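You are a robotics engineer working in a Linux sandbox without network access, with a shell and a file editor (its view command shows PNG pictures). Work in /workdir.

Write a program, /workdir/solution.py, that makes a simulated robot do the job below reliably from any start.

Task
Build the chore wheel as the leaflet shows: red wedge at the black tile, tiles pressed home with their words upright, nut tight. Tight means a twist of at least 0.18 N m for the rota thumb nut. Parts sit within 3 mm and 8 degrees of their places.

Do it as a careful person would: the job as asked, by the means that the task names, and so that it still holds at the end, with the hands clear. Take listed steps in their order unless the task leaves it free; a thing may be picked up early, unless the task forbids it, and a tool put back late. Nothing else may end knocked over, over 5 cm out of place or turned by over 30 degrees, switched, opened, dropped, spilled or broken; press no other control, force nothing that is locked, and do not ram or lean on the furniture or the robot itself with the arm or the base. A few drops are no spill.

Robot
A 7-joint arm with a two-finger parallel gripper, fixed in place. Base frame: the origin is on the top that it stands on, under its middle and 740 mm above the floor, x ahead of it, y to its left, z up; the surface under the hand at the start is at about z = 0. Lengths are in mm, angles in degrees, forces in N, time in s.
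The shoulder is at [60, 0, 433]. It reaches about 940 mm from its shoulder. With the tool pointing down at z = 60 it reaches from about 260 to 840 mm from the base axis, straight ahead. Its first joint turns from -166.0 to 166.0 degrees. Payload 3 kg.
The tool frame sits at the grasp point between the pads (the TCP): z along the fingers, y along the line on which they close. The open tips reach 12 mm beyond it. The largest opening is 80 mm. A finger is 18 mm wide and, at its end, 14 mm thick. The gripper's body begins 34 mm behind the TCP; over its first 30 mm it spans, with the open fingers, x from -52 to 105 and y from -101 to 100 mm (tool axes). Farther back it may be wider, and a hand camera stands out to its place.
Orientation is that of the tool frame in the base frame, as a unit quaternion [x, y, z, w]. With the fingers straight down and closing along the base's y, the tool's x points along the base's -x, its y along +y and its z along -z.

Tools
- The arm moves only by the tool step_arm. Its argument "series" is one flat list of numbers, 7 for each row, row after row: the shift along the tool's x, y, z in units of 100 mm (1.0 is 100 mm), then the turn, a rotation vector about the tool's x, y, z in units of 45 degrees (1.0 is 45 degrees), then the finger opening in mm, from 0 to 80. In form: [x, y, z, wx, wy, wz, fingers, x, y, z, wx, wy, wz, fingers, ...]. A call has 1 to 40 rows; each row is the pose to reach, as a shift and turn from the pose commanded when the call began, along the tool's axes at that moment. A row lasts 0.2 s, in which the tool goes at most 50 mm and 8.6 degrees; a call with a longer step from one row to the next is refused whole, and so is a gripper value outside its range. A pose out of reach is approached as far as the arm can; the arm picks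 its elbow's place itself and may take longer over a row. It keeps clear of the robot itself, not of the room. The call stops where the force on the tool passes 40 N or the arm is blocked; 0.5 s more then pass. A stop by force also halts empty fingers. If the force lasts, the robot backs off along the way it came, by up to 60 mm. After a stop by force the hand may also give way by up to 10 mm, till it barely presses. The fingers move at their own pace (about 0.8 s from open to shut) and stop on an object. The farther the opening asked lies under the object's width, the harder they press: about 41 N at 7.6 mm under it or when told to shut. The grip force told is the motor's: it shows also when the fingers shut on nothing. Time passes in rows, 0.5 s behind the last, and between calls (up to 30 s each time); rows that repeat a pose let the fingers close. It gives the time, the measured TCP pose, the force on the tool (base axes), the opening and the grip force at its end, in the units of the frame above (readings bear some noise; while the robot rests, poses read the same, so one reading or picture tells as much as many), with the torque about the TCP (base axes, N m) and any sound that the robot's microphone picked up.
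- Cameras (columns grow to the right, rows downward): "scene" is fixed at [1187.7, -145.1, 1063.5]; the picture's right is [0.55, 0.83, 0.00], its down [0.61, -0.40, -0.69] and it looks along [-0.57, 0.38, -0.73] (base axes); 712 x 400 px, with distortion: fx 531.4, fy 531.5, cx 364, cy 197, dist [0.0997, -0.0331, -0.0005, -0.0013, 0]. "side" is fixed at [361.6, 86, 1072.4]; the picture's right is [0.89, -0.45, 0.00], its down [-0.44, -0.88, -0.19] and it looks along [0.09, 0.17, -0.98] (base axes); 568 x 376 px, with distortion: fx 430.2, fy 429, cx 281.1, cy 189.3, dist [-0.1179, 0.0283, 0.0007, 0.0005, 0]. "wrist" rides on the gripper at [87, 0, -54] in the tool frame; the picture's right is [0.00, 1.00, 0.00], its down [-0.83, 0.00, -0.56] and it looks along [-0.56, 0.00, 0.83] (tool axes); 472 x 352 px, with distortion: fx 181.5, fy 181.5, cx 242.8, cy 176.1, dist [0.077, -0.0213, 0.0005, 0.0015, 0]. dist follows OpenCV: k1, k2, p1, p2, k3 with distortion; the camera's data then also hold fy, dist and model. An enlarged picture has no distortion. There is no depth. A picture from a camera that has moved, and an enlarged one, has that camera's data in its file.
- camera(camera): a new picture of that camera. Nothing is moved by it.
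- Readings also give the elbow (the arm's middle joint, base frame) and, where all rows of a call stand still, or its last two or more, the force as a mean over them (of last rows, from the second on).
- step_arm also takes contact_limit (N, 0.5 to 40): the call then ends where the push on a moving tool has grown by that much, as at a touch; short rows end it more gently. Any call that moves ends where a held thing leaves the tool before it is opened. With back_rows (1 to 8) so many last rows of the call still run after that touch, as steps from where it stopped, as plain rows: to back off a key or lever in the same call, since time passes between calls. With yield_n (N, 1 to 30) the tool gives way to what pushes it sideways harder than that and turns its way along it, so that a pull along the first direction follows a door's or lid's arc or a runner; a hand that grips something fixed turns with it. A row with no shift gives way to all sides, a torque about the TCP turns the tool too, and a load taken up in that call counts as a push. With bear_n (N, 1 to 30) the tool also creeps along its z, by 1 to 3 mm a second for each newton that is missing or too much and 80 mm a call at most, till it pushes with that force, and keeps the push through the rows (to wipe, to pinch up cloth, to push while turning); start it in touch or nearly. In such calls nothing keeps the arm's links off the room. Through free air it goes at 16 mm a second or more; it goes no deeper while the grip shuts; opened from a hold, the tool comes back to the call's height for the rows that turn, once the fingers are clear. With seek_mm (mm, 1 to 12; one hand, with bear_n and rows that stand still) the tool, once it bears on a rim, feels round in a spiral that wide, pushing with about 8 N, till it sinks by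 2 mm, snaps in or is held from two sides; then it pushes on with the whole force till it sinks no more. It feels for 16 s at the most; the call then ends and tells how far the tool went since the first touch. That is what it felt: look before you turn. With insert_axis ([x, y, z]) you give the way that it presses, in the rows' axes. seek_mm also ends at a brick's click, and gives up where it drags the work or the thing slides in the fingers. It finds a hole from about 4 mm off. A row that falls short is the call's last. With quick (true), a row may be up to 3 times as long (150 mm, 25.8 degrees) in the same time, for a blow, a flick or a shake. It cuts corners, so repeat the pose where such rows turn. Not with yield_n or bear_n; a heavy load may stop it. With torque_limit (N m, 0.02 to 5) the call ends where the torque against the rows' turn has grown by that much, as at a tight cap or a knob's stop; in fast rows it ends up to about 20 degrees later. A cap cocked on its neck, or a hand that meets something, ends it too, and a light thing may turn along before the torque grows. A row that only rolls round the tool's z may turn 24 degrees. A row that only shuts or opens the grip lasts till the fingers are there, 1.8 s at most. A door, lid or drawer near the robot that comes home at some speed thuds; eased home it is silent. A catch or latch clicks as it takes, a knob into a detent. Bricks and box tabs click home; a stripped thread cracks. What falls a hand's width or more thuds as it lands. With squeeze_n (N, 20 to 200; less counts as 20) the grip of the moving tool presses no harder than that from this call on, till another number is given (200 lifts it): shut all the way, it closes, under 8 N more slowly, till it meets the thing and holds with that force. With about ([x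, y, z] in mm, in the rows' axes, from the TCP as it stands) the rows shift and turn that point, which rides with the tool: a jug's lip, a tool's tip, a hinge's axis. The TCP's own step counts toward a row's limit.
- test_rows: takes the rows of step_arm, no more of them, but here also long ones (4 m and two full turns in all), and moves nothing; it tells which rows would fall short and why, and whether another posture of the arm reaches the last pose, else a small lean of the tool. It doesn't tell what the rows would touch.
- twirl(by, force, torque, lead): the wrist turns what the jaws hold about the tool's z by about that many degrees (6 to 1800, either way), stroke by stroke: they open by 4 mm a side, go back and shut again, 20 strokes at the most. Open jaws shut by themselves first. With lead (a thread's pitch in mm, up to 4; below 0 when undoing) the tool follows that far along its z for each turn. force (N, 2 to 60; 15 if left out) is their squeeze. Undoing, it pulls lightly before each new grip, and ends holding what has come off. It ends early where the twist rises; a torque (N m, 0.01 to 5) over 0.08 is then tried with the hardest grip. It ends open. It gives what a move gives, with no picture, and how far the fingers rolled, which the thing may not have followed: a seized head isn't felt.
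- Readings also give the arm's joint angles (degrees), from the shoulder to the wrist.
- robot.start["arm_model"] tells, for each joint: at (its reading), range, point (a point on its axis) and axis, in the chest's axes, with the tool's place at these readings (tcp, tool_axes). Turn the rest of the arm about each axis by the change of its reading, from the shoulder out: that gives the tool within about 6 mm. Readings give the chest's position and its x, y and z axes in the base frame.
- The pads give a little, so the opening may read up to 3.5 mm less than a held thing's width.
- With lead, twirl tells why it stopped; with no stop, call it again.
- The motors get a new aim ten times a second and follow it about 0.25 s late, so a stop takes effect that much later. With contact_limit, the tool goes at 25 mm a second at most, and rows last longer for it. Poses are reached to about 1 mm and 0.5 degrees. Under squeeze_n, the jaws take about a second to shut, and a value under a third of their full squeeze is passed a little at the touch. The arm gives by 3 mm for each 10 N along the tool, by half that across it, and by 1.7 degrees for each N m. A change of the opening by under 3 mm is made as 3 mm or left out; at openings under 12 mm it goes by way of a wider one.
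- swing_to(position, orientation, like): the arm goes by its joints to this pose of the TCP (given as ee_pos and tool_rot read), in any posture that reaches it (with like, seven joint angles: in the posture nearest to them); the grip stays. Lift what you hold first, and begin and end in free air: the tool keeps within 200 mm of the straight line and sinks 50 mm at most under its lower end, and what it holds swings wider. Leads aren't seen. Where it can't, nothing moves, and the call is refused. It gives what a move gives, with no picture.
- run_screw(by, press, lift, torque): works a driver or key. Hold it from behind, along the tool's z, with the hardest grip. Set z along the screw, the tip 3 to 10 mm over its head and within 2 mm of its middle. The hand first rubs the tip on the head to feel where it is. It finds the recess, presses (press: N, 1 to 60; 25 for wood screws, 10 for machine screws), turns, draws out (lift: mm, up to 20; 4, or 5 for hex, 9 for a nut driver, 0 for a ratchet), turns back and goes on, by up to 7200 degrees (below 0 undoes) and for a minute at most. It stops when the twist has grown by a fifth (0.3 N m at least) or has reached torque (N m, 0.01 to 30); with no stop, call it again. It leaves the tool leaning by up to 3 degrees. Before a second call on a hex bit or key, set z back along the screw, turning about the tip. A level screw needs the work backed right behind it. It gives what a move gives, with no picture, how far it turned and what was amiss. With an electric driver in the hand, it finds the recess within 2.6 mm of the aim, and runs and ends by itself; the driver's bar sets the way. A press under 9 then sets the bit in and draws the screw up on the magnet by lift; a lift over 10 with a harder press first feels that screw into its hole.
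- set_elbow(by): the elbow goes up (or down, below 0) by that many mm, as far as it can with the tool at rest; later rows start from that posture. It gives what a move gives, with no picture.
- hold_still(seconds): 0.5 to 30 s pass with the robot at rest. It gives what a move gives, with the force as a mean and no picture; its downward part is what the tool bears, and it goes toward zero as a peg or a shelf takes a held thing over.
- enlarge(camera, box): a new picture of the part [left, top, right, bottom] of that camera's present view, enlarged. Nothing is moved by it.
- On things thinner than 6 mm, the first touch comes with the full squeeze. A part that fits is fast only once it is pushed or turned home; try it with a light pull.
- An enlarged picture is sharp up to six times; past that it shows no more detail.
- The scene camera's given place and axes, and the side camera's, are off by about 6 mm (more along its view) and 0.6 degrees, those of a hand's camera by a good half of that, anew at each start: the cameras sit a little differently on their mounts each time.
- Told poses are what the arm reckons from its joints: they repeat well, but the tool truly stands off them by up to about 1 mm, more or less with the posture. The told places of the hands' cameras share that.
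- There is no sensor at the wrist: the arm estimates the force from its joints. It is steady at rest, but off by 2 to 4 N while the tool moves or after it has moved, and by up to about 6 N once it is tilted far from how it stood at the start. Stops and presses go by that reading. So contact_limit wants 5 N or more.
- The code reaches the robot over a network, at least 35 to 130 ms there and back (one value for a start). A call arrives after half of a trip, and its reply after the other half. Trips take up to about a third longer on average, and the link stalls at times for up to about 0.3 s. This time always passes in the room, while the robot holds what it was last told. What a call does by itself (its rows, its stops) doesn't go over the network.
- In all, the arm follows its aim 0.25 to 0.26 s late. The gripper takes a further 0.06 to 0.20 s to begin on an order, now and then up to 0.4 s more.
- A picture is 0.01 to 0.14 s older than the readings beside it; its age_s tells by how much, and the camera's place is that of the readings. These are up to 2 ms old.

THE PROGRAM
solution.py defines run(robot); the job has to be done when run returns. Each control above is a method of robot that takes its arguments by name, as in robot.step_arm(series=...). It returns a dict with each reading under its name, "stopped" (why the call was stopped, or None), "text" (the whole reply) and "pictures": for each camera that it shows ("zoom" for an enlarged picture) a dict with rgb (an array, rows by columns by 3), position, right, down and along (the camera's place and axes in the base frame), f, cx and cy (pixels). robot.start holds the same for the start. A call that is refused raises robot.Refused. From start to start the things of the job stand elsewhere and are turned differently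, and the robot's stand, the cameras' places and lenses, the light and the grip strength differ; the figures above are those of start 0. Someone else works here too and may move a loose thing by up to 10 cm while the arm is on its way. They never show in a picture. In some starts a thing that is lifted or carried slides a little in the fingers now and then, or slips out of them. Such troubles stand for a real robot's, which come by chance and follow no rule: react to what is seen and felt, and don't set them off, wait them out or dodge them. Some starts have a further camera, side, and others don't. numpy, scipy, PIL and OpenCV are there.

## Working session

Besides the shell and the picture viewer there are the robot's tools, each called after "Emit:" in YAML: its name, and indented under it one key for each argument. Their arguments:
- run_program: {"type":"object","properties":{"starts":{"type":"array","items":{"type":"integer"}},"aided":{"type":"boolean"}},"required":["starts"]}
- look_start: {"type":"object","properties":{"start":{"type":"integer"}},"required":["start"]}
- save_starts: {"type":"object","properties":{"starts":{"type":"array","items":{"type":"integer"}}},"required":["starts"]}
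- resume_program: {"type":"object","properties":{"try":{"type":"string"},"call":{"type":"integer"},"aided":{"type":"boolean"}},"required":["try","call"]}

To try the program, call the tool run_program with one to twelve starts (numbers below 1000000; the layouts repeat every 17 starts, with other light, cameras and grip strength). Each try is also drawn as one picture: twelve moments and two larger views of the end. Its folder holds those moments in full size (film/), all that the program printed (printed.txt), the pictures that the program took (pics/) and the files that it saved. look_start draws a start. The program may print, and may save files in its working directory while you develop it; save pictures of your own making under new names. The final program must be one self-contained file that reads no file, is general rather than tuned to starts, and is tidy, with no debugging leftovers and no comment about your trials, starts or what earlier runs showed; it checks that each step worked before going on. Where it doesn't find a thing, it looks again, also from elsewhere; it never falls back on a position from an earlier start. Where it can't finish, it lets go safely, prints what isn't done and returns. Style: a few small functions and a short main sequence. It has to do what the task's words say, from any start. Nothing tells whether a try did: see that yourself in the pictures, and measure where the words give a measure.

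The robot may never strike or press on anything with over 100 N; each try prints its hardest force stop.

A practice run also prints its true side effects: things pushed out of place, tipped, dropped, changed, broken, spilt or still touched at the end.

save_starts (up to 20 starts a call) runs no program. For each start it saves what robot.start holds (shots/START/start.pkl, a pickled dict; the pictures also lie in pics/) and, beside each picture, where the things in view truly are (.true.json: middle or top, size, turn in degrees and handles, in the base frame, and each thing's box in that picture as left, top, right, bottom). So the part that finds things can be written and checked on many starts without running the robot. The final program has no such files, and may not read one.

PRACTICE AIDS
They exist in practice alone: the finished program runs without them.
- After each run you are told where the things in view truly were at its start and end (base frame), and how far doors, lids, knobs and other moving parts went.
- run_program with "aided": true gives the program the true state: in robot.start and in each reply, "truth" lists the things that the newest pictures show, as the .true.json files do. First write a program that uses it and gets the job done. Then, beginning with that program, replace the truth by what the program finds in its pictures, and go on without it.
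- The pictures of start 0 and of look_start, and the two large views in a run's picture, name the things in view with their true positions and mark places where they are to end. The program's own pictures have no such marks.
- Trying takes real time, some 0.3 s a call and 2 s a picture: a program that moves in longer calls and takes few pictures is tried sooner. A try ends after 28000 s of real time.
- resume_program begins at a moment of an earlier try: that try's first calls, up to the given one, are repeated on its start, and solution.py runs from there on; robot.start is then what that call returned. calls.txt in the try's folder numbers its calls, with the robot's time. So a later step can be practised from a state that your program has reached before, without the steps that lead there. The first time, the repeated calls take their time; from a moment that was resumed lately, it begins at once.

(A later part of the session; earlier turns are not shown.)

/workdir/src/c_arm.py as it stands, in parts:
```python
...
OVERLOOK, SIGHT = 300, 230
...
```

Emit:
run_program:
  starts: [34,46]

```text
start 34: the program ran to its end; ended at 1364 s after 608 calls; force stops 0; side effects: none; picture: runs/020_start34/film.png
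truly, at the start (base frame, mm): rota board middle [387.0, 317.0, 41.0], turned -4.0 degrees; nylon spacer middle [173.0, 238.0, 9.0], turned 180.0 degrees; rota disc middle [105.0, 365.0, 23.0], turned 0.0 degrees; hub cap middle [37.0, 238.0, 17.0], turned 180.0 degrees; red room wedge middle [629.0, 241.0, 17.0], turned -4.0 degrees; yellow room wedge middle [640.0, 403.0, 17.0], turned -4.0 degrees; blue room wedge middle [635.0, 322.0, 17.0], turned -4.0 degrees; rota thumb nut middle [105.0, 238.0, 12.0], turned 180.0 degrees; black bins tile middle [739.0, 228.0, 13.0], turned 86.0 degrees; green floors tile middle [750.0, 400.0, 13.0], turned 86.0 degrees; purple bath tile middle [745.0, 314.0, 13.0], turned 86.0 degrees
truly, at the end (base frame, mm): rota board middle [387.0, 314.0, 41.0], turned -4.0 degrees; nylon spacer middle [386.0, 295.0, 23.0], turned 146.0 degrees; rota disc middle [386.0, 294.0, 47.0], turned -4.0 degrees; hub cap middle [386.0, 295.0, 58.0], turned 104.0 degrees; red room wedge middle [388.0, 334.0, 46.0], turned -4.0 degrees; yellow room wedge middle [419.0, 272.0, 46.0], turned -124.0 degrees; blue room wedge middle [350.0, 277.0, 46.0], turned 116.0 degrees; rota thumb nut middle [386.0, 294.0, 79.0], turned -64.0 degrees; black bins tile middle [392.0, 391.0, 27.0], turned -4.0 degrees; green floors tile middle [475.0, 218.0, 27.0], turned -4.0 degrees; purple bath tile middle [287.0, 231.0, 27.0], turned -4.0 degrees
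65] 0.35
OVERLOOK [380.55 271.43  -0.  ] True t 1299.3
  [430] find_board<recover [-0.57 -1.42  0.84  0.06 -0.01 -0.85] 0.61
  [431] find_board<recover [ 2.35 -0.85  0.87  0.01 -0.   -0.9 ] 0.3
  [432] find_board<recover [ 0.84  0.67  1.17 -0.   -0.   -0.07] 0.32
  [433] find_board<recover [-2.77  1.32 -0.74  0.06  0.08 -0.92] 0.33
OVERLOOK [393.57 347.35   0.  ] True t 1312.3
  [434] find_board<recover [ 0.4  -0.98  0.29 -0.01 -0.02 -0.87] 0.59
  [435] find_board<recover [-3.1   3.54  0.63 -0.02  0.1  -3.65] 0.39
  [436] find_board<recover [-1.59 -4.   -0.46  0.08 -0.09 -0.81] 0.36
  [437] find_board<recover [-3.74 -3.56 -0.   -0.18 -0.06 -0.84] 0.34
OVERLOOK [510.   0.   0.] True t 1319.2
  [438] find_board<recover [ 1.16 -5.33  2.02 -0.02  0.01 -0.42] 0.16
  [439] find_board<recover [ 1.04 -2.04  0.06  0.    0.   -0.19] 0.22
  [440] find_board<recover [ 1.16 -7.37 -1.73  0.02  0.01  0.96] 0.24
  [441] find_board<recover [ 0.27 -2.18  1.49 -0.   -0.    0.03] 0.13
OVERLOOK [428.62 258.11   0.  ] True t 1327.7
  [442] find_board<recover [ 0.78  1.32  1.2  -0.    0.01 -0.83] 0.6
  [443] find_board<recover [-0.55  5.43  0.73 -0.04 -0.01 -0.44] 0.42
  [444] find_board<recover [-1.14  0.05  2.45  0.03 -0.03  1.3 ] 0.3
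  [445] find_board<recover [ 0.37  4.34  1.18 -0.02  0.   -1.08] 0.37
OVERLOOK [ 428.62 -258.11    0.  ] True t 1336.0
  [446] find_board<recover [ 1.94 -2.83 -0.15  0.03 -0.02  0.08] 0.24
  [447] find_board<recover [-0.56 -1.14 -5.12 -0.03 -0.02  0.15] 0.25
  [448] find_board<recover [ 0.85 -3.01 -1.46  0.03 -0.02  0.13] 0.18
  [449] find_board<recover [-0.9   0.94  1.69  0.02  0.02  0.04] 0.2
OVERLOOK [213.91 422.86   0.  ] True t 1345.3
  [450] find_board<recover [-1.97 -0.08 -1.18  0.06 -0.02 -1.26] 0.6
  [451] find_board<recover [-0.74 -3.31  0.23 -0.14  0.13  0.19] 0.26
  [452] find_board<recover [ 0.7   2.71 -0.55  0.07 -0.14 -0.07] 0.27
  [453] find_board<recover [ 0.39 -2.78  2.42  0.04 -0.01 -0.35] 0.28
OVERLOOK [ 213.91 -422.86    0.  ] True t 1357.3
  [454] find_board<recover [ 1.18 -0.67  1.54 -0.   -0.01  0.23] 0.2
  [455] find_board<recover [-0.98 -2.32  1.09  0.05  0.07 -1.45] 0.25
  [456] find_board<recover [ 1.41 -1.27  0.27 -0.01  0.01  0.2 ] 0.17
  [457] find_board<recover [-1.21 -1.11  0.81 -0.03  0.01  0.11] 0.21
nut - the board was not found
Not done (gave up): nut
    back_out<stand_clear [ 239.5 -485.1  298.9] F [0.2, -0.8, 1.1] w 80.0 t 1360.4 
    grip<back_out [ 239.5 -485.1  298.9] F [0.2, -0.9, 1.1] w 80.0 t 1361.5

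start 46: the program ran to its end; ended at 740 s after 584 calls; force stops 0; side effects: none; picture: runs/020_start46/film.png
truly, at the start (base frame, mm): rota board middle [251.0, -242.0, 41.0], turned -97.0 degrees; nylon spacer middle [188.0, -23.0, 9.0], turned 90.0 degrees; rota disc middle [315.0, 45.0, 23.0], turned -90.0 degrees; hub cap middle [188.0, 113.0, 17.0], turned 90.0 degrees; red room wedge middle [184.0, -486.0, 17.0], turned -90.0 degrees; yellow room wedge middle [346.0, -486.0, 17.0], turned -90.0 degrees; blue room wedge middle [265.0, -486.0, 17.0], turned -90.0 degrees; rota thumb nut middle [188.0, 45.0, 12.0], turned 90.0 degrees; black bins tile middle [179.0, -596.0, 13.0], turned 0.0 degrees; green floors tile middle [351.0, -596.0, 13.0], turned 0.0 degrees; purple bath tile middle [265.0, -596.0, 13.0], turned 0.0 degrees; chore wheel leaflet middle [543.0, -284.0, 133.0], turned -87.0 degrees; hulled strawberry middle [740.0, -400.0, 187.0], turned 90.0 degrees; green t-shirt middle [538.0, 129.0, 46.0], its own corners (two of the hem, then the upper outer ends) [[637.0, 86.0, 2.0], [605.0, 105.0, 2.0], [635.0, 169.0, 31.0], [635.0, 155.0, 4.0]], the middle of its top edge [480.0, 150.0, 79.0], 12% lying open; grey disc tray middle [270.0, 45.0, 6.0], turned -90.0 degrees; hulled strawberry middle [790.0, -400.0, 187.0], turned 90.0 degrees
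truly, at the end (base frame, mm): rota board middle [252.0, -239.0, 41.0], turned -98.0 degrees; nylon spacer middle [232.0, -236.0, 23.0], turned -8.0 degrees; rota disc middle [232.0, -236.0, 47.0], turned -99.0 degrees; hub cap middle [232.0, -237.0, 58.0], turned 6.0 degrees; red room wedge middle [271.0, -242.0, 46.0], turned -99.0 degrees; yellow room wedge middle [206.0, -267.0, 46.0], turned 141.0 degrees; blue room wedge middle [217.0, -199.0, 46.0], turned 22.0 degrees; rota thumb nut middle [232.0, -236.0, 79.0], turned 150.0 degrees; black bins tile middle [328.0, -249.0, 27.0], turned -98.0 degrees; green floors tile middle [150.0, -320.0, 27.0], turned -98.0 degrees; purple bath tile middle [175.0, -134.0, 27.0], turned -98.0 degrees; chore wheel leaflet middle [543.0, -284.0, 133.0], turned -87.0 degrees; grey disc tray middle [270.0, 45.0, 6.0], turned -90.0 degrees; grey piece tray middle [264.0, -526.0, 6.0], turned -90.0 degrees; blue network plug middle [447.0, -568.0, 7.0], turned 113.0 degrees
-1.05 -2.14  0.02 -0.03  0.73] 0.36
OVERLOOK [ 227.2  -242.64    0.  ] False t 705.0
OVERLOOK [ 220.4  -228.83    0.  ] False t 705.0
OVERLOOK [754.28 442.34  -0.  ] False t 705.0
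OVERLOOK [510.   0.   0.] False t 705.0
OVERLOOK [428.62 258.11   0.  ] False t 705.0
OVERLOOK [ 428.62 -258.11    0.  ] False t 705.0
OVERLOOK [213.91 422.86   0.  ] False t 705.0
OVERLOOK [ 213.91 -422.86    0.  ] False t 705.0
nut - the board was not found
    back_out<recover [ 232.6 -236.    91.9] F [1.0, -0.2, -1.7] w 79.7 t 715.1 
    grip<back_out [ 232.6 -236.    91.9] F [1.0, -0.3, -1.6] w 79.7 t 716.1 
OVERLOOK [ 231.02 -239.39    0.  ] False t 716.1
  [171] board_spots<find_board<recover [ 3.07 -2.32 -7.88  0.2   0.11  0.28] 0.22
  [172] board_spots<find_board<recover [-0.95 -3.33  0.22 -0.03 -0.14  1.15] 0.51
  [173] board_spots<find_board<recover [-1.36 -0.81 -1.23  0.   -0.01 -0.27] 0.45
  [174] board_spots<find_board<recover [ 0.52 -0.98 -2.2   0.02 -0.04  0.7 ] 0.37
OVERLOOK [ 227.1  -242.27    0.  ] False t 716.1
OVERLOOK [ 215.19 -218.64   -0.  ] False t 716.1
OVERLOOK [754.31 442.2   -0.  ] False t 716.1
OVERLOOK [510.   0.   0.] False t 716.1
OVERLOOK [428.62 258.11   0.  ] False t 716.1
OVERLOOK [ 428.62 -258.11    0.  ] False t 716.1
OVERLOOK [213.91 422.86   0.  ] False t 716.1
OVERLOOK [ 213.91 -422.86    0.  ] False t 716.1
nut - the board was not found
    back_out<recover [ 232.6 -236.    91.9] F [0.9, -0.4, -1.7] w 79.7 t 725.9 
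    grip<back_out [ 232.6 -236.    91.9] F [0.8, -0.3, -1.8] w 79.7 t 726.9 
OVERLOOK [ 231.02 -239.39    0.  ] False t 726.9
  [175] board_spots<find_board<recover [ 2.95 -2.35 -7.87  0.2   0.12  0.26] 0.21
  [176] board_spots<find_board<recover [-0.83 -3.54  2.28  0.   -0.01  1.32] 0.5
  [177] board_spots<find_board<recover [-1.37 -0.71 -1.48 -0.01 -0.01 -0.32] 0.45
  [178] board_spots<find_board<recover [ 0.51 -0.82 -2.31  0.02 -0.03  0.62] 0.36
OVERLOOK [ 226.87 -242.36    0.  ] False t 726.9
OVERLOOK [ 215.29 -218.63   -0.  ] False t 726.9
OVERLOOK [754.46 442.15  -0.  ] False t 726.9
OVERLOOK [510.   0.   0.] False t 726.9
OVERLOOK [428.62 258.11   0.  ] False t 726.9
OVERLOOK [ 428.62 -258.11    0.  ] False t 726.9
OVERLOOK [213.91 422.86   0.  ] False t 726.9
OVERLOOK [ 213.91 -422.86    0.  ] False t 726.9
nut - the board was not found
Not done (gave up): nut
    back_out<stand_clear [ 232.6 -236.    91.9] F [0.8, -0.3, -1.6] w 79.7 t 736.3 
    grip<back_out [ 232.6 -236.    91.9] F [0.9, -0.3, -1.6] w 79.7 t 737.3
```

```bash
cd /workdir; cat > brief.sh <<'E'
# brief.sh rundir : the main events
grep -v -E '^  |^OVERLOOK' runs/$1/printed.txt | sed 's/array//; s/np.float[0-9]*//g' | cut -c1-${3:-130} | head -${2:-70}
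E
sh brief.sh 020_start34 62; echo; grep -n -A22 'twirl' runs/020_start34/printed.txt | cut -c1-200 | head -34
```

```text
BOARD [385.65 297.46   0.  ] -4.066153288693887 spin 0
CALIB [386.71 297.47   0.  ] -3.9825260375103175 [ 90.44  -0.31 -59.49]
SEEN disc (([105.33, 365.71,   4.34]), (0.2), (0.0), (1.0))
SEEN spacer (([173.62, 238.56,   3.54]), (0.1), (0.0), (1.0))
SEEN cap (([ 37.31, 238.36,   3.28]), (-1.7), (0.1), (1.0))
SEEN nut (([106.08, 236.17,  10.88]), (-2.9), (17.4), (1.0))
SEEN purple tile (([745.44, 313.89,   3.83]), (86.3), (0.1), (0.82))
SEEN green tile (([750.91, 399.73,   3.89]), (86.4), (0.1), (0.83))
SEEN blue wedge (([635.17, 317.03,   3.92]), (-3.6), (0.0), (1.0))
SEEN yellow wedge (([640.32, 398.14,   3.42]), (-3.6), (0.0), (1.0))
SEEN red wedge (([630.05, 235.98,   3.89]), (-3.7), (0.0), (1.0))
SEEN black tile (([740.18, 227.73,   3.41]), (86.2), (0.0), (0.83))
GRASP purple tile yaw 90 lean 0 56 [753.87  24.61  25.33 176.32] t 61.0
SEEN purple tile (([744.53, 313.14,   4.56]), (86.2), (0.0), (0.8))
SEATED purple tile spin 0 t 109.9
GRASP green tile yaw 90 lean 20 56 [798.18  30.05  27.51 176.44] t 109.9
SEEN green tile (([750.41, 399.08,   4.56]), (86.4), (0.0), (0.83))
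SEATED green tile spin 0 t 151.1
GRASP black tile yaw 90 lean 0 56 [717.3   18.51  24.91 176.21] t 151.1
SEEN black tile (([738.71, 227.32,   3.91]), (86.2), (0.1), (0.81))
SEATED black tile spin 0 t 193.2
GRASP spacer yaw 30 lean 42 40 [264.23  64.53  19.51  30.05] t 193.2
SEEN spacer (([173.97, 238.41,   3.89]), (-0.0), (0.0), (1.0))
SEATED spacer spin 0 t 231.3
GRASP disc yaw 90 lean 0 28 [368.51  82.93  36.34  90.16] t 231.3
SEEN disc (([105.83, 365.2 ,   4.25]), (0.1), (0.0), (1.0))
SEATED disc spin 0 t 268.1
GRASP blue wedge yaw 90 lean 0 13 [656.75  28.86  27.92  86.35] t 268.1
SEEN blue wedge (([635.02, 317.46,   4.31]), (-3.6), (0.0), (1.0))
SEATED blue wedge spin 0.2 t 304.1
GRASP yellow wedge yaw 90 lean 0 13 [703.76  34.45  27.42  86.38] t 304.1
SEEN yellow wedge (([640.51, 398.37,   4.38]), (-3.5), (0.0), (1.0))
NOT SEATED yellow wedge spin -2.0 t 344.6
yellow wedge - it does not sit in its place
BOARD [386.6  296.51   0.27] -3.969865817041437 spin -2.1943985073530796
SEEN yellow wedge (([415.32, 275.9 ,  32.76]), (-125.9), (1.0), (1.0))
GRASP yellow wedge yaw -90 lean 0 13 [450.1   37.87  56.76 144.1 ] t 359.5
SEEN yellow wedge (([414.17, 275.79,  33.86]), (-125.5), (1.0), (1.0))
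yellow wedge - it does not go in
BOARD [385.92 295.57   0.68] -3.8106474550401184 spin -5.963097027711992
SEATED yellow wedge spin -10.1 t 465.5
GRASP red wedge yaw 90 lean 0 13 [616.97  22.49  27.89  86.28] t 465.5
SEEN red wedge (([629.94, 236.7 ,   4.37]), (-3.5), (0.0), (1.0))
SEATED red wedge spin -10.5 t 498.5
GRASP cap yaw 90 lean 40 43 [239.46  95.43  34.31  88.3 ] t 498.5
SEEN cap (([ 37.13, 238.89,   3.79]), (-1.8), (0.1), (1.0))
SEATED cap spin -10.1 t 538.0
GRASP nut yaw 75 lean 20 30 [245.94  79.2   28.17  73.01] t 559.2
SEEN nut (([105.75, 236.64,   7.21]), (-3.9), (10.4), (1.0))
GRASP nut yaw 120 lean 0 30 [550.61  38.61  34.49  41.21] t 589.9
SEEN nut (([492.63, 343.72,  17.85]), (-78.6), (0.2), (1.0))
NUT 3.52 [-0.01, 0.18, -0.05]
NUT 0.9 [-0.05, 0.02, 0.0]
NUT -1.45 [-0.04, 0.08, 0.05]
NUT -1.9 [-0.05, 0.13, 0.03]
NOT SEATED nut spin -0.4 t 815.0
nut - it does not sit in its place
BOARD [387.88 294.24   0.54] -4.2581151541504445 spin 0.566715564315273
NOT SEEN nut [410.4 386.1  38. ]
NOT SEEN nut [380.4 386.1  38. ]
NOT SEEN nut [409.62 386.71  38.  ]
SEEN nut (([493.69, 625.49,   3.23]), (0.2), (0.0), (1.0))

406:    twirl<screw_on [386.8 295.1  95.4] F [0.7, 0.6, 2.4] w 45.5 t 667.2 fingers rolled: 720.0 | strokes: 6
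407-  [201] nut_height<screw_on [ 0.95  0.73 -4.38 -0.14 -0.04 -0.02] 0.69
408-NUT 3.52 [-0.01, 0.18, -0.05]
409:    twirl<screw_on [386.2 295.1  93. ] F [0.0, 0.3, -0.5] w 45.5 t 720.0 fingers rolled: 720.0 | strokes: 6
410-  [202] nut_height<screw_on [ 0.53  0.85 -4.61 -0.09 -0.12 -0.22] 0.66
411-NUT 0.9 [-0.05, 0.02, 0.0]
412:    twirl<screw_on [385.9 295.   90.5] F [0.5, -0.4, 1.5] w 45.5 t 772.2 fingers rolled: 720.0 | strokes: 6
413-  [203] nut_height<screw_on [ 0.56  0.76 -4.45 -0.19 -0.18 -0.06] 0.64
414-NUT -1.45 [-0.04, 0.08, 0.05]
415:    twirl<screw_on [386.4 294.1  90.1] F [0.8, -0.1, 0.5] w 46.0 t 809.6 fingers rolled: 236.0 | strokes: 5 | stopped: the twist at the wrist rose to the torque asked for
416-  [204] nut_height<screw_on [ 0.97 -0.18 -4.51  0.01  0.19  0.05] 0.63
417-NUT -1.9 [-0.05, 0.13, 0.03]
418-    grip<let_go [386.4 294.1  90. ] F [0.8, 0.0, 0.5] w 56.0 t 811.0 
419-    let_go<screw_on [386.4 294.1  94.1] F [1.3, -2.0, 0.0] w 56.0 t 811.9 
420-    grip<let_go [386.2 294.4 149.7] F [0.6, -0.4, 1.3] w 80.0 t 815.0 
421-  [205] see_board<see_seat<is_seated [-0.5  -1.02  0.04  0.03  0.2   0.02] 0.72
422-  [206] see_wheel<see_board<see_seat [-0.21 -0.13  0.41  0.05 -0.21 -0.06] 0.7
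423-  [207] is_seated [-0.82 -1.05  0.97  2.52 -3.9   0.13] 0.72
424-NOT SEATED nut spin -0.4 t 815.0
425-nut - it does not sit in its place
426-    back_out<recover [386.2 294.5 149.8] F [0.6, -0.4, 1.3] w 80.0 t 816.9 
427-    grip<back_out [386.2 294.4 149.7] F [0.5, -0.5, 1.3] w 80.0 t 818.0 
428-OVERLOOK [386.31 294.5    0.  ] True t 822.4
429-  [208] find_board<recover [ 0.23 -0.76  0.34  0.02 -0.02 -0.9 ] 0.59
430-  [209] find_board<recover [-3.1   0.81  0.1  -0.01  0.16 -0.7 ] 0.34
431-  [210] find_board<recover [-3.88 -2.26  0.1   0.02  0.01  0.98] 0.29
432-  [211] find_board<recover [-3.52  2.34 -0.24  0.01  0.01 -0.71] 0.31
433-  [212] board_spots<find_board<recover [-4.7  -4.21  5.21 -0.    0.05  2.42] 0.57
434-  [213] board_spots<find_board<recover [ 1.81  0.51 -3.2  -0.07 -0.04  1.04] 0.45
435-  [214] board_spots<find_board<recover [ 3.55 -1.71  1.22 -0.08  0.06 -0.27] 0.3
436-  [215] board_spots<find_board<recover [-5.56 -1.39  0.36  0.03 -0.49  0.57] 0.36
437-OVERLOOK [374.69 291.13   0.  ] True t 834.5
```

```bash
cd /workdir && sh brief.sh 020_start46 200 | grep -v -E '^SEEN' | head -48; echo; grep -n -A22 'twirl' runs/020_start46/printed.txt | cut -c1-200 | head -34
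```

```text
BOARD [ 232.83 -240.8     0.  ] -96.94388375053448 spin 0
CALIB [ 231.61 -239.24    0.07] -96.96045243390373 [ 88.73   1.05 -55.45]
GRASP purple tile yaw 90 lean 20 56 [630.23 -71.06  29.67  90.25] t 59.8
SEATED purple tile spin 0 t 109.5
GRASP green tile yaw 90 lean 0 56 [664.29 -63.98  25.45  89.96] t 109.5
SEATED green tile spin 0 t 150.4
GRASP black tile yaw 90 lean 0 56 [608.79 -78.7   24.67  89.7 ] t 150.4
SEATED black tile spin 0 t 186.2
GRASP spacer yaw 0 lean 47 40 [130.11  -9.92  19.43  -0.05] t 186.2
SEATED spacer spin 0 t 229.8
GRASP disc yaw -30 lean 0 28 [259.43  10.06  36.33  -0.06] t 229.8
SEATED disc spin 0 t 269.6
GRASP blue wedge yaw 90 lean 0 13 [526.8  -67.49  27.51   0.05] t 269.6
SEATED blue wedge spin -0.9 t 306.6
GRASP yellow wedge yaw 90 lean 0 13 [562.98 -59.83  27.46  -0.  ] t 306.6
SEATED yellow wedge spin -1.3 t 360.0
GRASP red wedge yaw 90 lean 0 13 [501.27 -76.1   28.01  -0.09] t 360.0
SEATED red wedge spin -1.0 t 396.2
GRASP cap yaw 15 lean 33 43 [171.56  41.51  34.53  15.34] t 396.2
SEATED cap spin -1.2 t 430.8
GRASP nut yaw 15 lean 47 30 [136.61  19.34  22.05  13.43] t 430.8
GRASP nut yaw 60 lean 0 30 [405.82 -58.31  33.82 -51.94] t 463.6
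NUT 4.02 [0.11, -0.28, -0.1]
NUT 1.3 [0.14, 0.01, -0.15]
NUT 0.68 [-0.06, -0.12, -0.04]
nut - it has not stayed on the stud
nut - the board was not found
nut - the board was not found
nut - the board was not found
nut - the board was not found
nut - the board was not found
nut - the board was not found
Not done (gave up): nut

320:    twirl<screw_on [ 231.3 -238.6   95.4] F [-1.5, 0.1, -2.9] w 45.4 t 538.8 fingers rolled: 720.0 | strokes: 6
321-  [151] nut_height<screw_on [ 0.23  0.98 -3.93 -0.28  0.18 -0.14] 0.66
322-NUT 4.02 [0.11, -0.28, -0.1]
323:    twirl<screw_on [ 231.7 -238.    93.3] F [0.9, -1.0, -0.8] w 45.4 t 590.9 fingers rolled: 720.0 | strokes: 6
324-  [152] nut_height<screw_on [-0.1   1.66 -4.55 -0.15 -0.05 -0.23] 0.69
325-NUT 1.3 [0.14, 0.01, -0.15]
326:    twirl<screw_on [ 232.  -237.2   90.9] F [0.4, 1.4, -0.6] w 45.4 t 633.8 fingers rolled: 720.0 | strokes: 5
327-  [153] nut_height<screw_on [-1.03  0.67 -2.77 -0.64 -0.75 -0.11] 0.64
328-NUT 0.68 [-0.06, -0.12, -0.04]
329:    twirl<screw_on [ 232.6 -236.    92. ] F [0.9, -0.1, -1.6] w 45.4 t 669.1 fingers rolled: 221.0 | strokes: 4 | stopped: the twist at the wrist rose to the torque asked for
330-  [154] nut_height<screw_on [-0.37  0.66 -3.43 -0.41 -0.2  -0.03] 0.29
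331-nut - it has not stayed on the stud
332-    back_out<recover [ 232.6 -236.    92. ] F [0.6, -0.2, -1.5] w 45.4 t 670.5 
333-    grip<back_out [ 232.6 -236.    92. ] F [0.8, -0.2, -1.5] w 55.7 t 671.6 
334-OVERLOOK [ 231.02 -239.39    0.  ] False t 671.6
335-  [155] board_spots<find_board<recover [ 2.97 -2.34 -7.86  0.19  0.11  0.24] 0.21
336-  [156] board_spots<find_board<recover [ 0.68 -0.34 -0.25  0.05 -0.07  1.49] 0.56
337-  [157] board_spots<find_board<recover [ 0.52 -0.99 -2.19  0.03 -0.03  0.73] 0.37
338-  [158] board_spots<find_board<recover [ 4.3   1.05  2.28 -0.03  0.08  0.18] 0.26
339-OVERLOOK [ 228.35 -227.92   -0.  ] False t 671.6
340-OVERLOOK [754.3  442.21  -0.  ] False t 671.6
341-OVERLOOK [ 255.7  -509.05    0.  ] False t 671.6
342-OVERLOOK [510.   0.   0.] False t 671.6
343-OVERLOOK [428.62 258.11   0.  ] False t 671.6
344-OVERLOOK [ 428.62 -258.11    0.  ] False t 671.6
345-OVERLOOK [213.91 422.86   0.  ] False t 671.6
346-OVERLOOK [ 213.91 -422.86    0.  ] False t 671.6
347-nut - the board was not found
348-    back_out<recover [ 232.6 -236.    92. ] F [0.8, -0.2, -1.4] w 55.7 t 681.6 
349-    grip<back_out [ 232.6 -236.    92. ] F [0.9, -0.2, -1.6] w 65.6 t 682.8 
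350-OVERLOOK [ 231.02 -239.39    0.  ] False t 682.8
351-  [159] board_spots<find_board<recover [ 3.08 -2.4  -7.72  0.21  0.12  0.28] 0.21
```

```bash
cd /workdir && cat > part.sh <<'E'
# part.sh rundir from-pattern [lines] [width]
sed -n "/$2/,\$p" runs/$1/printed.txt | grep -v -E 'let_go|grip<|^    pick|feel<pick|see_board<|see_wheel<|find_board' | sed 's/<fit_in//; s/<bring//; s/stopped in row//; s/; the commanded pose is now the measured one//; s/array//; s/np.float[0-9]*//g' | cut -c1-${4:-150} | head -${3:-60}
E
sh part.sh 020_start34 'GRASP yellow' 62; grep -h 'is_seated \[' runs/020_start*/printed.txt | grep -v see_
```

```text
GRASP yellow wedge yaw 90 lean 0 13 [703.76  34.45  27.42  86.38] t 304.1
  [95] recognise<pick [ 0.18  0.24  0.96  0.01 -0.01  0.07] 0.88
  [96] recognise<pick [ 0.14  0.17  1.09  0.07 -0.15 -0.01] 0.88
SEEN yellow wedge (([640.51, 398.37,   4.38]), (-3.5), (0.0), (1.0))
  [97] pick [-0.06 -0.17  0.33  0.05 -0.03  0.01] 0.85
  [100] see_held [ 0.05 -0.48  0.15  0.09 -0.58  0.04] 0.82
  [101] see_held [ 0.03 -0.46  0.21  0.12 -0.78  0.08] 0.83
    go [ 0.18  0.42  9.03  0.18 -0.05 -0.17] F [0.2, -0.1, -0.8] w 12.8 t 332.4 
    go [ 0.18  0.42  9.03  0.18 -0.05 -0.17] F [0.2, -0.1, -0.8] w 12.8 t 333.9 
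    go [-0.47 -0.07  9.03  0.07 -0.09  0.31] F [1.5, 0.2, -0.1] w 12.8 t 335.3 
    feel<sink [-0.25 -0.03  0.43  0.07 -0.09  0.31] F [2.1, -1.2, -0.7] w 12.8 t 337.6 
  [104] see_held<insert [ 0.13 -0.24 -0.   -0.14  0.18 -0.35] 0.88
  [105] see_held<insert [ 0.2  -0.27 -0.07 -0.17  0.27 -0.42] 0.88
    feel<sink [-0.59  0.32 -0.26 -0.03  0.2   0.66] F [1.6, 0.4, 1.4] w 12.8 t 339.2  2: touch
  [108] is_seated [-0.39 -1.13  1.88  1.58  0.28  1.31] 0.78
NOT SEATED yellow wedge spin -2.0 t 344.6
yellow wedge - it does not sit in its place
    back_out<recover [416.6 276.8 115.9] F [1.1, -0.6, 0.6] w 79.8 t 346.5 
OVERLOOK [386.59 296.21   0.  ] True t 355.0
BOARD [386.6  296.51   0.27] -3.969865817041437 spin -2.1943985073530796
OVERLOOK [415.36 275.33   0.  ] True t 359.5
  [119] recognise<survey<find [-0.75 -0.21  1.19  0.01  0.   -3.5 ] 0.51
  [120] recognise<survey<find [-0.59  0.03 14.76  0.64 -0.8  -0.89] 0.92
SEEN yellow wedge (([415.32, 275.9 ,  32.76]), (-125.9), (1.0), (1.0))
GRASP yellow wedge yaw -90 lean 0 13 [450.1   37.87  56.76 144.1 ] t 359.5
  [121] recognise<pick [ 0.78 -0.85  1.1  -0.03  0.04  0.44] 0.76
  [122] recognise<pick [ 0.91 -0.91  0.99 -0.68  0.72 -0.02] 0.77
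SEEN yellow wedge (([414.17, 275.79,  33.86]), (-125.5), (1.0), (1.0))
  [123] pick [ 0.21 -0.08 -0.08 -0.08  0.1   0.22] 0.65
  [126] see_held [ 0.29 -0.14 -0.32  0.46  0.81  0.06] 0.74
  [127] see_held [ 0.42 -0.07 -0.54  0.58  1.17  0.21] 0.75
    go [-0.63 -0.26  9.14 -0.15  0.15 -0.2 ] F [0.4, -0.3, -0.5] w 12.8 t 386.0 
    go [-0.63 -0.26  9.04 -0.15  0.15  0.31] F [0.2, 0.5, -0.3] w 12.8 t 387.4 
    go [ 0.51 -0.38  8.94 -0.15  0.15  0.31] F [1.2, 1.0, 0.1] w 12.8 t 388.9 
    feel<sink [-0.35  0.74  4.84 -0.18  0.26  0.31] F [0.3, 1.3, 1.3] w 13.0 t 391.1  8: touch
    feel<sink [ 0.72 -0.14  4.74 -0.15  0.15  0.16] F [-0.3, 0.3, -0.6] w 12.8 t 392.9  5: touch
    feel<sink [ 0.1  -0.05  4.84 -0.34 -0.02  0.31] F [0.6, 0.6, 1.1] w 12.8 t 394.4  4: touch
  [130] see_held<insert [ 0.04  0.02 -0.23  0.26 -2.04 -0.09] 0.65
  [131] see_held<insert [ 1.06  0.19 -0.92 -0.12 -2.23 -1.18] 0.67
    insert [ 2.96  2.71  3.5  -2.6   1.    0.84] F [-4.1, 2.4, 5.6] w 13.0 t 411.9 the tool went since the first touch: [1.3, -4.8, -0.7]
  [132] see_held<insert [ 0.1  -0.23 -0.23 -0.35  1.3   1.23] 0.55
  [133] see_held<insert [-0.43  0.    0.23  1.08  1.49  3.08] 0.6
    feel<sink [ 3.12  3.57  3.71 -1.6   0.92 -0.37] F [-2.5, 0.7, 2.1] w 13.0 t 413.5  3: touch
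yellow wedge - it does not go in
    back_out<recover [ 3.42  3.49  4.31 -1.72  0.53 -0.73] F [-3.1, 1.3, 2.2] w 13.0 t 414.7 
    feel<back_out [ 2.64  4.53 65.31 -1.55 -0.02 -1.46] F [-0.9, -0.6, -0.6] w 12.8 t 417.9 
OVERLOOK [386.09 296.45   0.  ] True t 426.5
BOARD [385.92 295.57   0.68] -3.8106474550401184 spin -5.963097027711992
  [146] see_held [ 0.16 -2.38  1.08 -0.07 -1.77  1.65] 0.59
  [147] see_held [-1.2   0.48  2.98 -0.5  -1.94  6.32] 0.77
    go [ 0.03  0.84  8.9  -0.38  0.02 -0.07] F [0.8, -0.6, -0.4] w 12.8 t 442.2 
    feel<sink [-0.95  1.13  3.5  -0.38  0.02 -0.07] F [-0.7, -0.8, 1.0] w 12.8 t 444.6  8: touch
    feel<sink [-0.08  0.92  3.5  -0.49 -0.03 -0.07] F [0.4, -1.3, 0.4] w 12.8 t 446.2  4: touch
  [150] see_held<insert [ 0.14 -0.18 -0.52 -0.96 -1.93  0.3 ] 0.59
  [151] see_held<insert [ 0.35 -0.29 -0.26 -1.23 -3.48 -0.17] 0.6
    insert [ 0.    0.99 -0.13 -1.94 -0.35  1.17] F [0.0, -2.2, 0.3] w 12.8 t 458.4 the tool went since the first touch: [-0.1, -0.6, -3.9] |  2: it sa
  [152] see_held<insert [-0.31 -0.12  0.13 -0.04 -0.38  0.28] 0.71
  [153] see_held<insert [-0.42 -0.17  0.31 -0.09 -0.68  0.19] 0.71
    feel<sink [-0.25  0.29 -0.26 -2.32 -0.44  0.89] F [-0.6, -1.2, 2.0] w 12.8 t 460.1  3: touch
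  [156] is_seated [-0.3  -0.53  0.03 -0.22 -0.37  0.45] 0.88
SEATED yellow wedge spin -10.1 t 465.5
GRASP red wedge yaw 90 lean 0 13 [616.97  22.49  27.89  86.28] t 465.5
  [36] is_seated [-0.22 -0.08  0.57  0.98  0.3   0.46] 0.95
  [47] is_seated [ 0.01  0.02  0.66  1.11 -0.45 -0.23] 0.88
  [58] is_seated [-0.09  0.26  0.5   1.53  0.03 -0.45] 0.91
  [69] is_seated [ 0.65 -0.01 -0.4   1.14 -0.5  -0.41] 0.98
  [80] is_seated [ 0.59 -0.02 -0.12  0.08 -0.   -0.01] 0.75
  [94] is_seated [ 0.03 -0.73  1.4  -0.7  -0.11 -0.14] 0.82
  [108] is_seated [-0.39 -1.13  1.88  1.58  0.28  1.31] 0.78
  [156] is_seated [-0.3  -0.53  0.03 -0.22 -0.37  0.45] 0.88
  [170] is_seated [-0.7  -0.01  1.16  0.6  -1.12 -0.6 ] 0.8
  [184] is_seated [ 1.61  1.1   1.27  0.72 -3.95 -0.23] 0.9
  [207] is_seated [-0.82 -1.05  0.97  2.52 -3.9   0.13] 0.72
  [36] is_seated [ 0.1  -1.7  -0.31  1.33  0.12  0.58] 0.92
  [47] is_seated [-0.2  -0.58  1.54  1.18 -0.38 -0.35] 0.92
  [58] is_seated [-0.14  0.4   0.33  1.55  0.37  0.3 ] 0.87
  [69] is_seated [ 0.44  0.02 -0.04 -1.64 -0.75 -0.34] 0.97
  [80] is_seated [-0.09  0.06 -0.19  0.13  0.03  0.12] 0.78
  [94] is_seated [ 1.06 -0.36  1.12 -0.66  1.34  0.89] 0.79
  [110] is_seated [-0.26 -0.24  0.79  1.03  0.28  0.77] 0.82
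  [124] is_seated [-0.28  0.54  0.13  2.64  0.32  0.02] 0.77
  [138] is_seated [ 0.49  0.01  0.81 -0.03 -0.8   0.45] 0.77
```

```bash
cd /workdir && ls && wc -l src/*.py && cat src/a_geom.py src/a2_parts.py
```

```text
base.txt
brief.sh
build.sh
cam.py
fitdev.py
lib.py
mont.py
part.sh
pics
runs
shots
show.sh
solution.py
src
src_v1
start0
t1.py
t2.py
t20.py
t21.py
t22.py
t23.py
t24.py
t25.py
t26.py
t27.py
t28.py
t29.py
t3.py
t30.py
t31.py
t32.py
t33.py
t34.py
t35.py
t4.py
t5.py
t6.py
t7.py
t8.py
t9.py
v.py
x4.pkl
   59 src/a2_parts.py
  223 src/a_geom.py
   86 src/b2_find.py
  129 src/b_vision.py
  166 src/c_arm.py
  478 src/d_job.py
   16 src/e_main.py
   37 src/z_collect.py
   75 src/z_dev.py
   51 src/z_log.py
   69 src/z_nut.py
 1389 total
"""Builds the chore wheel: tiles, spacer, disc, wedges, hub cap and thumb nut, in that order.

Poses are 4 x 4 matrices in the base frame (mm, degrees). A part's own frame lies in the
middle of its underside, z up; the board's lies under its stud, a wedge's on the wheel's axis.
"""
import cv2
import numpy as np
from numpy.linalg import inv, norm
from scipy import ndimage
from scipy.spatial.transform import Rotation


class Trouble(Exception):
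    """A step did not go as it should."""


# ---------------------------------------------------------------- poses

def frame(place=(0, 0, 0), axes=np.eye(3)):
    pose = np.eye(4)
    pose[:3, :3], pose[:3, 3] = axes, place
    return pose


def at(x=0, y=0, z=0, yaw=0):
    return frame((x, y, z), Rotation.from_euler("z", yaw, degrees=True).as_matrix())


def twist(six):
    """The pose for a shift and a rotation vector."""
    return frame(six[:3], Rotation.from_rotvec(six[3:], degrees=True).as_matrix())


def untwist(pose):
    return np.r_[pose[:3, 3], Rotation.from_matrix(pose[:3, :3]).as_rotvec(degrees=True)]


def tool_at(place, yaw, lean=0):
    """The tool pointing down; it leans, with its camera on the upper side, towards yaw."""
    return frame(place, Rotation.from_euler("ZY", [yaw, 180 + lean], degrees=True).as_matrix())


def apply(pose, points):
    return points @ pose[:3, :3].T + pose[:3, 3]


def between(a, b, share):
    return a @ twist(untwist(inv(a) @ b) * share)


def gap(a, b):
    """Distance and angle between two poses."""
    six = untwist(inv(a) @ b)
    return norm(six[:3]), norm(six[3:])


def wrap(angle, period=360):
    return (angle + period / 2) % period - period / 2


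def yaw_of(pose):
    return np.degrees(np.arctan2(-pose[0, 1], pose[1, 1]))


def tilt_of(pose):
    return np.degrees(np.arccos(min(1, abs(pose[2, 2]))))


# ---------------------------------------------------------------- shapes

def circle(radius, x=0, y=0, corners=36):
    angles = np.arange(corners) * 2 * np.pi / corners
    return np.c_[x + radius * np.cos(angles), y + radius * np.sin(angles)]


def oblong(width, depth, x=0, y=0, rounding=0):
    signs = np.array([[1, 1], [-1, 1], [-1, -1], [1, -1]])
    corners = signs * [width / 2 - rounding, depth / 2 - rounding] + [x, y]
    if not rounding:
        return corners
    ring = circle(rounding, corners=12)
    return np.array([corners[k] + ring[(3 * k + j) % 12] for k in range(4) for j in range(4)])


def side_normals(outline):
    sides = np.roll(outline, -1, 0) - outline
    return np.c_[sides[:, 1], -sides[:, 0], np.zeros(len(sides))] / norm(sides, axis=1)[:, None]


class Shape:
    """Convex prisms, and points along the edges that a camera can see of them.

    An edge point holds its place, its direction, the normals of the two faces that meet
    there, whether it shows while both of them face the camera, and the size of its bevel.
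    """

    def __init__(self, bevel=0):
        self.solids, self.edges, self.bevel = [], np.zeros((0, 14)), bevel

    def solid(self, outline, low, high):
        normals = side_normals(outline)
        self.solids.append((np.vstack([normals, [0, 0, 1], [0, 0, -1]]),
                            np.r_[(normals[:, :2] * outline).sum(1), high, -low]))
        return self

    def line(self, a, b, face, other, step, crease=False):
        count = max(1, round(norm(b - a) / step))
        points = a + (np.arange(count)[:, None] + 0.5) / count * (b - a)
        rest = np.r_[(b - a) / norm(b - a), face, other, crease, self.bevel * (np.dot(face, other) < 0.3)]
        self.edges = np.vstack([self.edges, np.c_[points, np.tile(rest, (count, 1))]])

    def rim(self, outline, z, up, step=2, hole=False, crease=False):
        normals = side_normals(outline) * (-1 if hole else 1)
        for a, b, normal in zip(outline, np.roll(outline, -1, 0), normals):
            self.line(np.r_[a, z], np.r_[b, z], normal, [0, 0, up], step, crease)
        return self

    def prism(self, outline, low, high, step=2, crease=True):
        normals = side_normals(outline)
        for k, corner in enumerate(outline):
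            self.line(np.r_[corner, low], np.r_[corner, high], normals[k], normals[k - 1], step)
        self.rim(outline, high, 1, step, crease=crease).rim(outline, low, -1, step)
        return self.solid(outline, low, high)

    def add(self, other, pose):
        for normals, offsets in other.solids:
            normals = normals @ pose[:3, :3].T
            self.solids.append((normals, offsets + normals @ pose[:3, 3]))
        vectors = [other.edges[:, k:k + 3] @ pose[:3, :3].T for k in (3, 6, 9)]
        moved = np.column_stack([apply(pose, other.edges[:, :3]), *vectors, other.edges[:, 12:]])
        self.edges = np.vstack([self.edges, moved])
        return self

    def distance(self, points):
        """About how far the nearest of the points is from the shape; below 0 inside it."""
        return min((points @ normals.T - offsets).max(1).min() for normals, offsets in self.solids)

    def hides(self, points, eye, margin):
        hidden = np.zeros(len(points), bool)
        for normals, offsets in self.solids:
            slope = (eye - points) @ normals.T
            cut = (offsets + margin - points @ normals.T) / np.where(abs(slope) < 1e-9, 1e-9, slope)
            enters = np.where(slope <= -1e-9, cut, 0).max(1).clip(0)
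            hidden |= enters < np.where(slope > -1e-9, cut, 1).min(1).clip(None, 1)
        return hidden

    def edges_seen_from(self, eye):
        """The places and directions of the edge points that show from there."""
        points, directions, face, other, crease, bevel = np.split(self.edges, [3, 6, 9, 12, 13], axis=1)
        first, second = (((eye - points) * normal).sum(1, keepdims=True) for normal in (face, other))
        shown = ((first * second < 0) | (first > 0) & (crease > 0))[:, 0]
        shown[shown] = ~self.hides(points[shown], eye, -0.3)
        inward = np.where(first * second > 0, (face + other) / 2, np.where(abs(first) > abs(second), face, other))
        return (points - bevel * inward)[shown], directions[shown]


BOARD_TOP, SOCKET_TOP, STUD_TOP = 18, 24, 82
SOCKETS = {"purple tile": (-94, -70), "green tile": (94, -70), "black tile": (0, 97)}
KNOB_RADIUS = 35.5


def board_shape():
    shape = Shape().prism(oblong(263.4, 243.4, 0, 20, 14), 0, BOARD_TOP, 7, crease=False)
    for x, y in SOCKETS.values():
        for outline, hole in ((oblong(62.1, 30, x, y), False), (oblong(57.3, 25.5, x, y), True)):
            shape.rim(outline, SOCKET_TOP, 1, 3, hole).rim(outline, BOARD_TOP, -1, 3, hole)
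        for side in (-1, 1):
            shape.solid(oblong(62.1, 2.25, x, y + side * 13.875), BOARD_TOP, SOCKET_TOP)
            shape.solid(oblong(2.4, 30, x + side * 29.85, y), BOARD_TOP, SOCKET_TOP)
    return shape.prism(circle(3.75, corners=24), BOARD_TOP, STUD_TOP - 0.5, 1.5, crease=False)


def disc_shape():
    shape = Shape().rim(circle(70, corners=72), 11.3, 1, 6, crease=True)
    shape.rim(circle(70, corners=72), 0, -1, 6).solid(circle(70), 0, 5.8)
    shape.rim(circle(66.2, corners=72), 11.3, 1, 6, hole=True, crease=True)
    for yaw in (0, 120, 240):
        shape.prism(oblong(3, 52, 0, -40) @ at(yaw=yaw)[:2, :2].T, 5.8, 11.2, 3)
    shape.prism(circle(14.05, corners=24), 5.8, 38.2)
    return shape.rim(circle(4.25, corners=16), 38.2, 1, hole=True, crease=True)


def wedge_shape():
    angles = np.radians(np.linspace(31.3, 148.7, 13))
    outline = np.vstack([65.55 * np.c_[np.cos(angles), np.sin(angles)], [-22.8, 14.85], [22.8, 14.85]])
    return Shape().prism(outline, 0, 10).prism(circle(6.6, 0, KNOB_RADIUS, 20), 10, 26)


def round_shape(radius, height, hole=0):
    shape = Shape().prism(circle(radius), 0, height)
    return shape.rim(circle(hole, corners=24), height, 1, hole=True, crease=True) if hole else shape


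def hand_boxes(opening):
    """Fingers, palm, back plate, camera and wrist: width, depth, x, y, low, high in tool axes."""
    fingers = [box for side in (-1, 1) for box in (
        (18, 14.5, 0, side * (opening / 2 + 7.25), -6, 12),
        (20, 14, 0, side * (opening / 2 + 14), -14, -6),
        (21, 16, 0, side * (opening / 2 + 19), -34, -14))]
    return fingers + [(42, 200, 0, 0, -55, -34), (62, 204, 0, 0, -130, -55), (24, 38, -40, 0, -98, -58),
                      (16, 30, 82, 0, -84, -57), (24, 30, 101, 0, -78, -46), (92, 92, 0, 0, -290, -130)]


def hand_points(opening):
    grids = []
    for width, depth, x, y, low, high in hand_boxes(opening):
        spans = (x - width / 2, x + width / 2), (y - depth / 2, y + depth / 2), (low, high)
        step = 4.5 if depth < 20 else 12 if low > -140 else 40
        ticks = [np.linspace(a, b, int((b - a) / step) + 2) for a, b in spans]
        grids.append(np.stack(np.meshgrid(*ticks), -1).reshape(-1, 3))
    return np.vstack(grids)


def hand_shape(opening):
    shape = Shape()
    for width, depth, x, y, low, high in hand_boxes(opening)[:7]:
        shape.solid(oblong(width, depth, x, y), low, high)
    return shape


SHOULDER = np.array([60, 0])
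STAND = Shape().solid(oblong(347, 347, -26.5, 43.5), 68, 100).solid(circle(72, *SHOULDER, 16), 100, 500)
LEAFLET = Shape().add(Shape().solid(oblong(560, 200, 0, 100), 0, 310), twist([0, 165, 0, -29, 0, 0]))


# ---------------------------------------------------------------- the kit

class Look:
    """How a thing looks from above: its shape, the height of its face, its colour (hue, how far that
    may stray, least and most saturation), the turn after which it is the same again (0 for any),
    and the word on its face with the height of the letters."""

    def __init__(self, shape, face, colour, period=360, word=None):
        self.shape, self.face, self.colour, self.period, self.word = shape, face, colour, period, word

    def corners(self, margin=0):
        points = self.shape.edges[:, :3]
        spans = zip(points.min(0) - margin, points.max(0) + margin)
        return np.stack(np.meshgrid(*spans), -1).reshape(-1, 3)


class Part(Look):
    """seat: its place on the board; entry: how far above that it begins to fit; tips: how high above
    its underside the finger tips stay; grips: (yaw, width) pairs; handle: where it is gripped."""

    def __init__(self, look, seat, entry, tips, grips, handle=(0, 0)):
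        super().__init__(*look)
        self.seat, self.entry, self.tips, self.grips, self.handle = seat, entry, tips, grips, handle


def all_round(width, step=15):
    return [(yaw, width) for yaw in range(0, 360, step)]


def tile(name, colour, word):
    look = Shape(0.55).prism(oblong(56, 24), 0, 18, 1.5), 18, colour, 360, word
    return Part(look, at(*SOCKETS[name], BOARD_TOP), 6, 9.5, [(90, 56), (270, 56), (0, 24), (180, 24)])


def wedge(yaw, colour):
    grips = [(turn, 13) for turn in (90, 270, 65, 115, 245, 295)]
    return Part((wedge_shape(), 10, colour), at(z=33, yaw=yaw), 6, 12, grips, (0, KNOB_RADIUS))


def grey(saturation):
    return 0, 180, 0, saturation


BOARD = Look(board_shape(), BOARD_TOP, grey(0.42))
NUT_SHAPE = Shape().prism(circle(14.5), 4, 16).prism(circle(8), 0, 4, 6)
PARTS = {
    "purple tile": tile("purple tile", (270, 30, 0.25, 1), ("BATH", 12.5)),
    "green tile": tile("green tile", (112, 35, 0.3, 1), ("FLOORS", 8.3)),
    "black tile": tile("black tile", grey(0.5), ("BINS", 14)),
    "spacer": Part((round_shape(20.1, 10, 4.35), 10, grey(0.35), 0), at(z=BOARD_TOP), 64, 1.5, all_round(40)),
    "disc": Part((disc_shape(), 11.3, (32, 14, 0.45, 1), 120), at(z=28), 54, 20, all_round(28, 30)),
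    "blue wedge": wedge(120, (211, 18, 0.5, 1)),
    "yellow wedge": wedge(-120, (50, 12, 0.65, 1)),
    "red wedge": wedge(0, (2, 16, 0.5, 1)),
    "cap": Part((round_shape(21.5, 26, 4.4), 26, (44, 16, 0.4, 1), 0), at(z=45), 21, 16.5, all_round(43)),
    "nut": Part((NUT_SHAPE, 16, grey(0.45), 0), at(z=71), 11, 4, all_round(30)),
}
```

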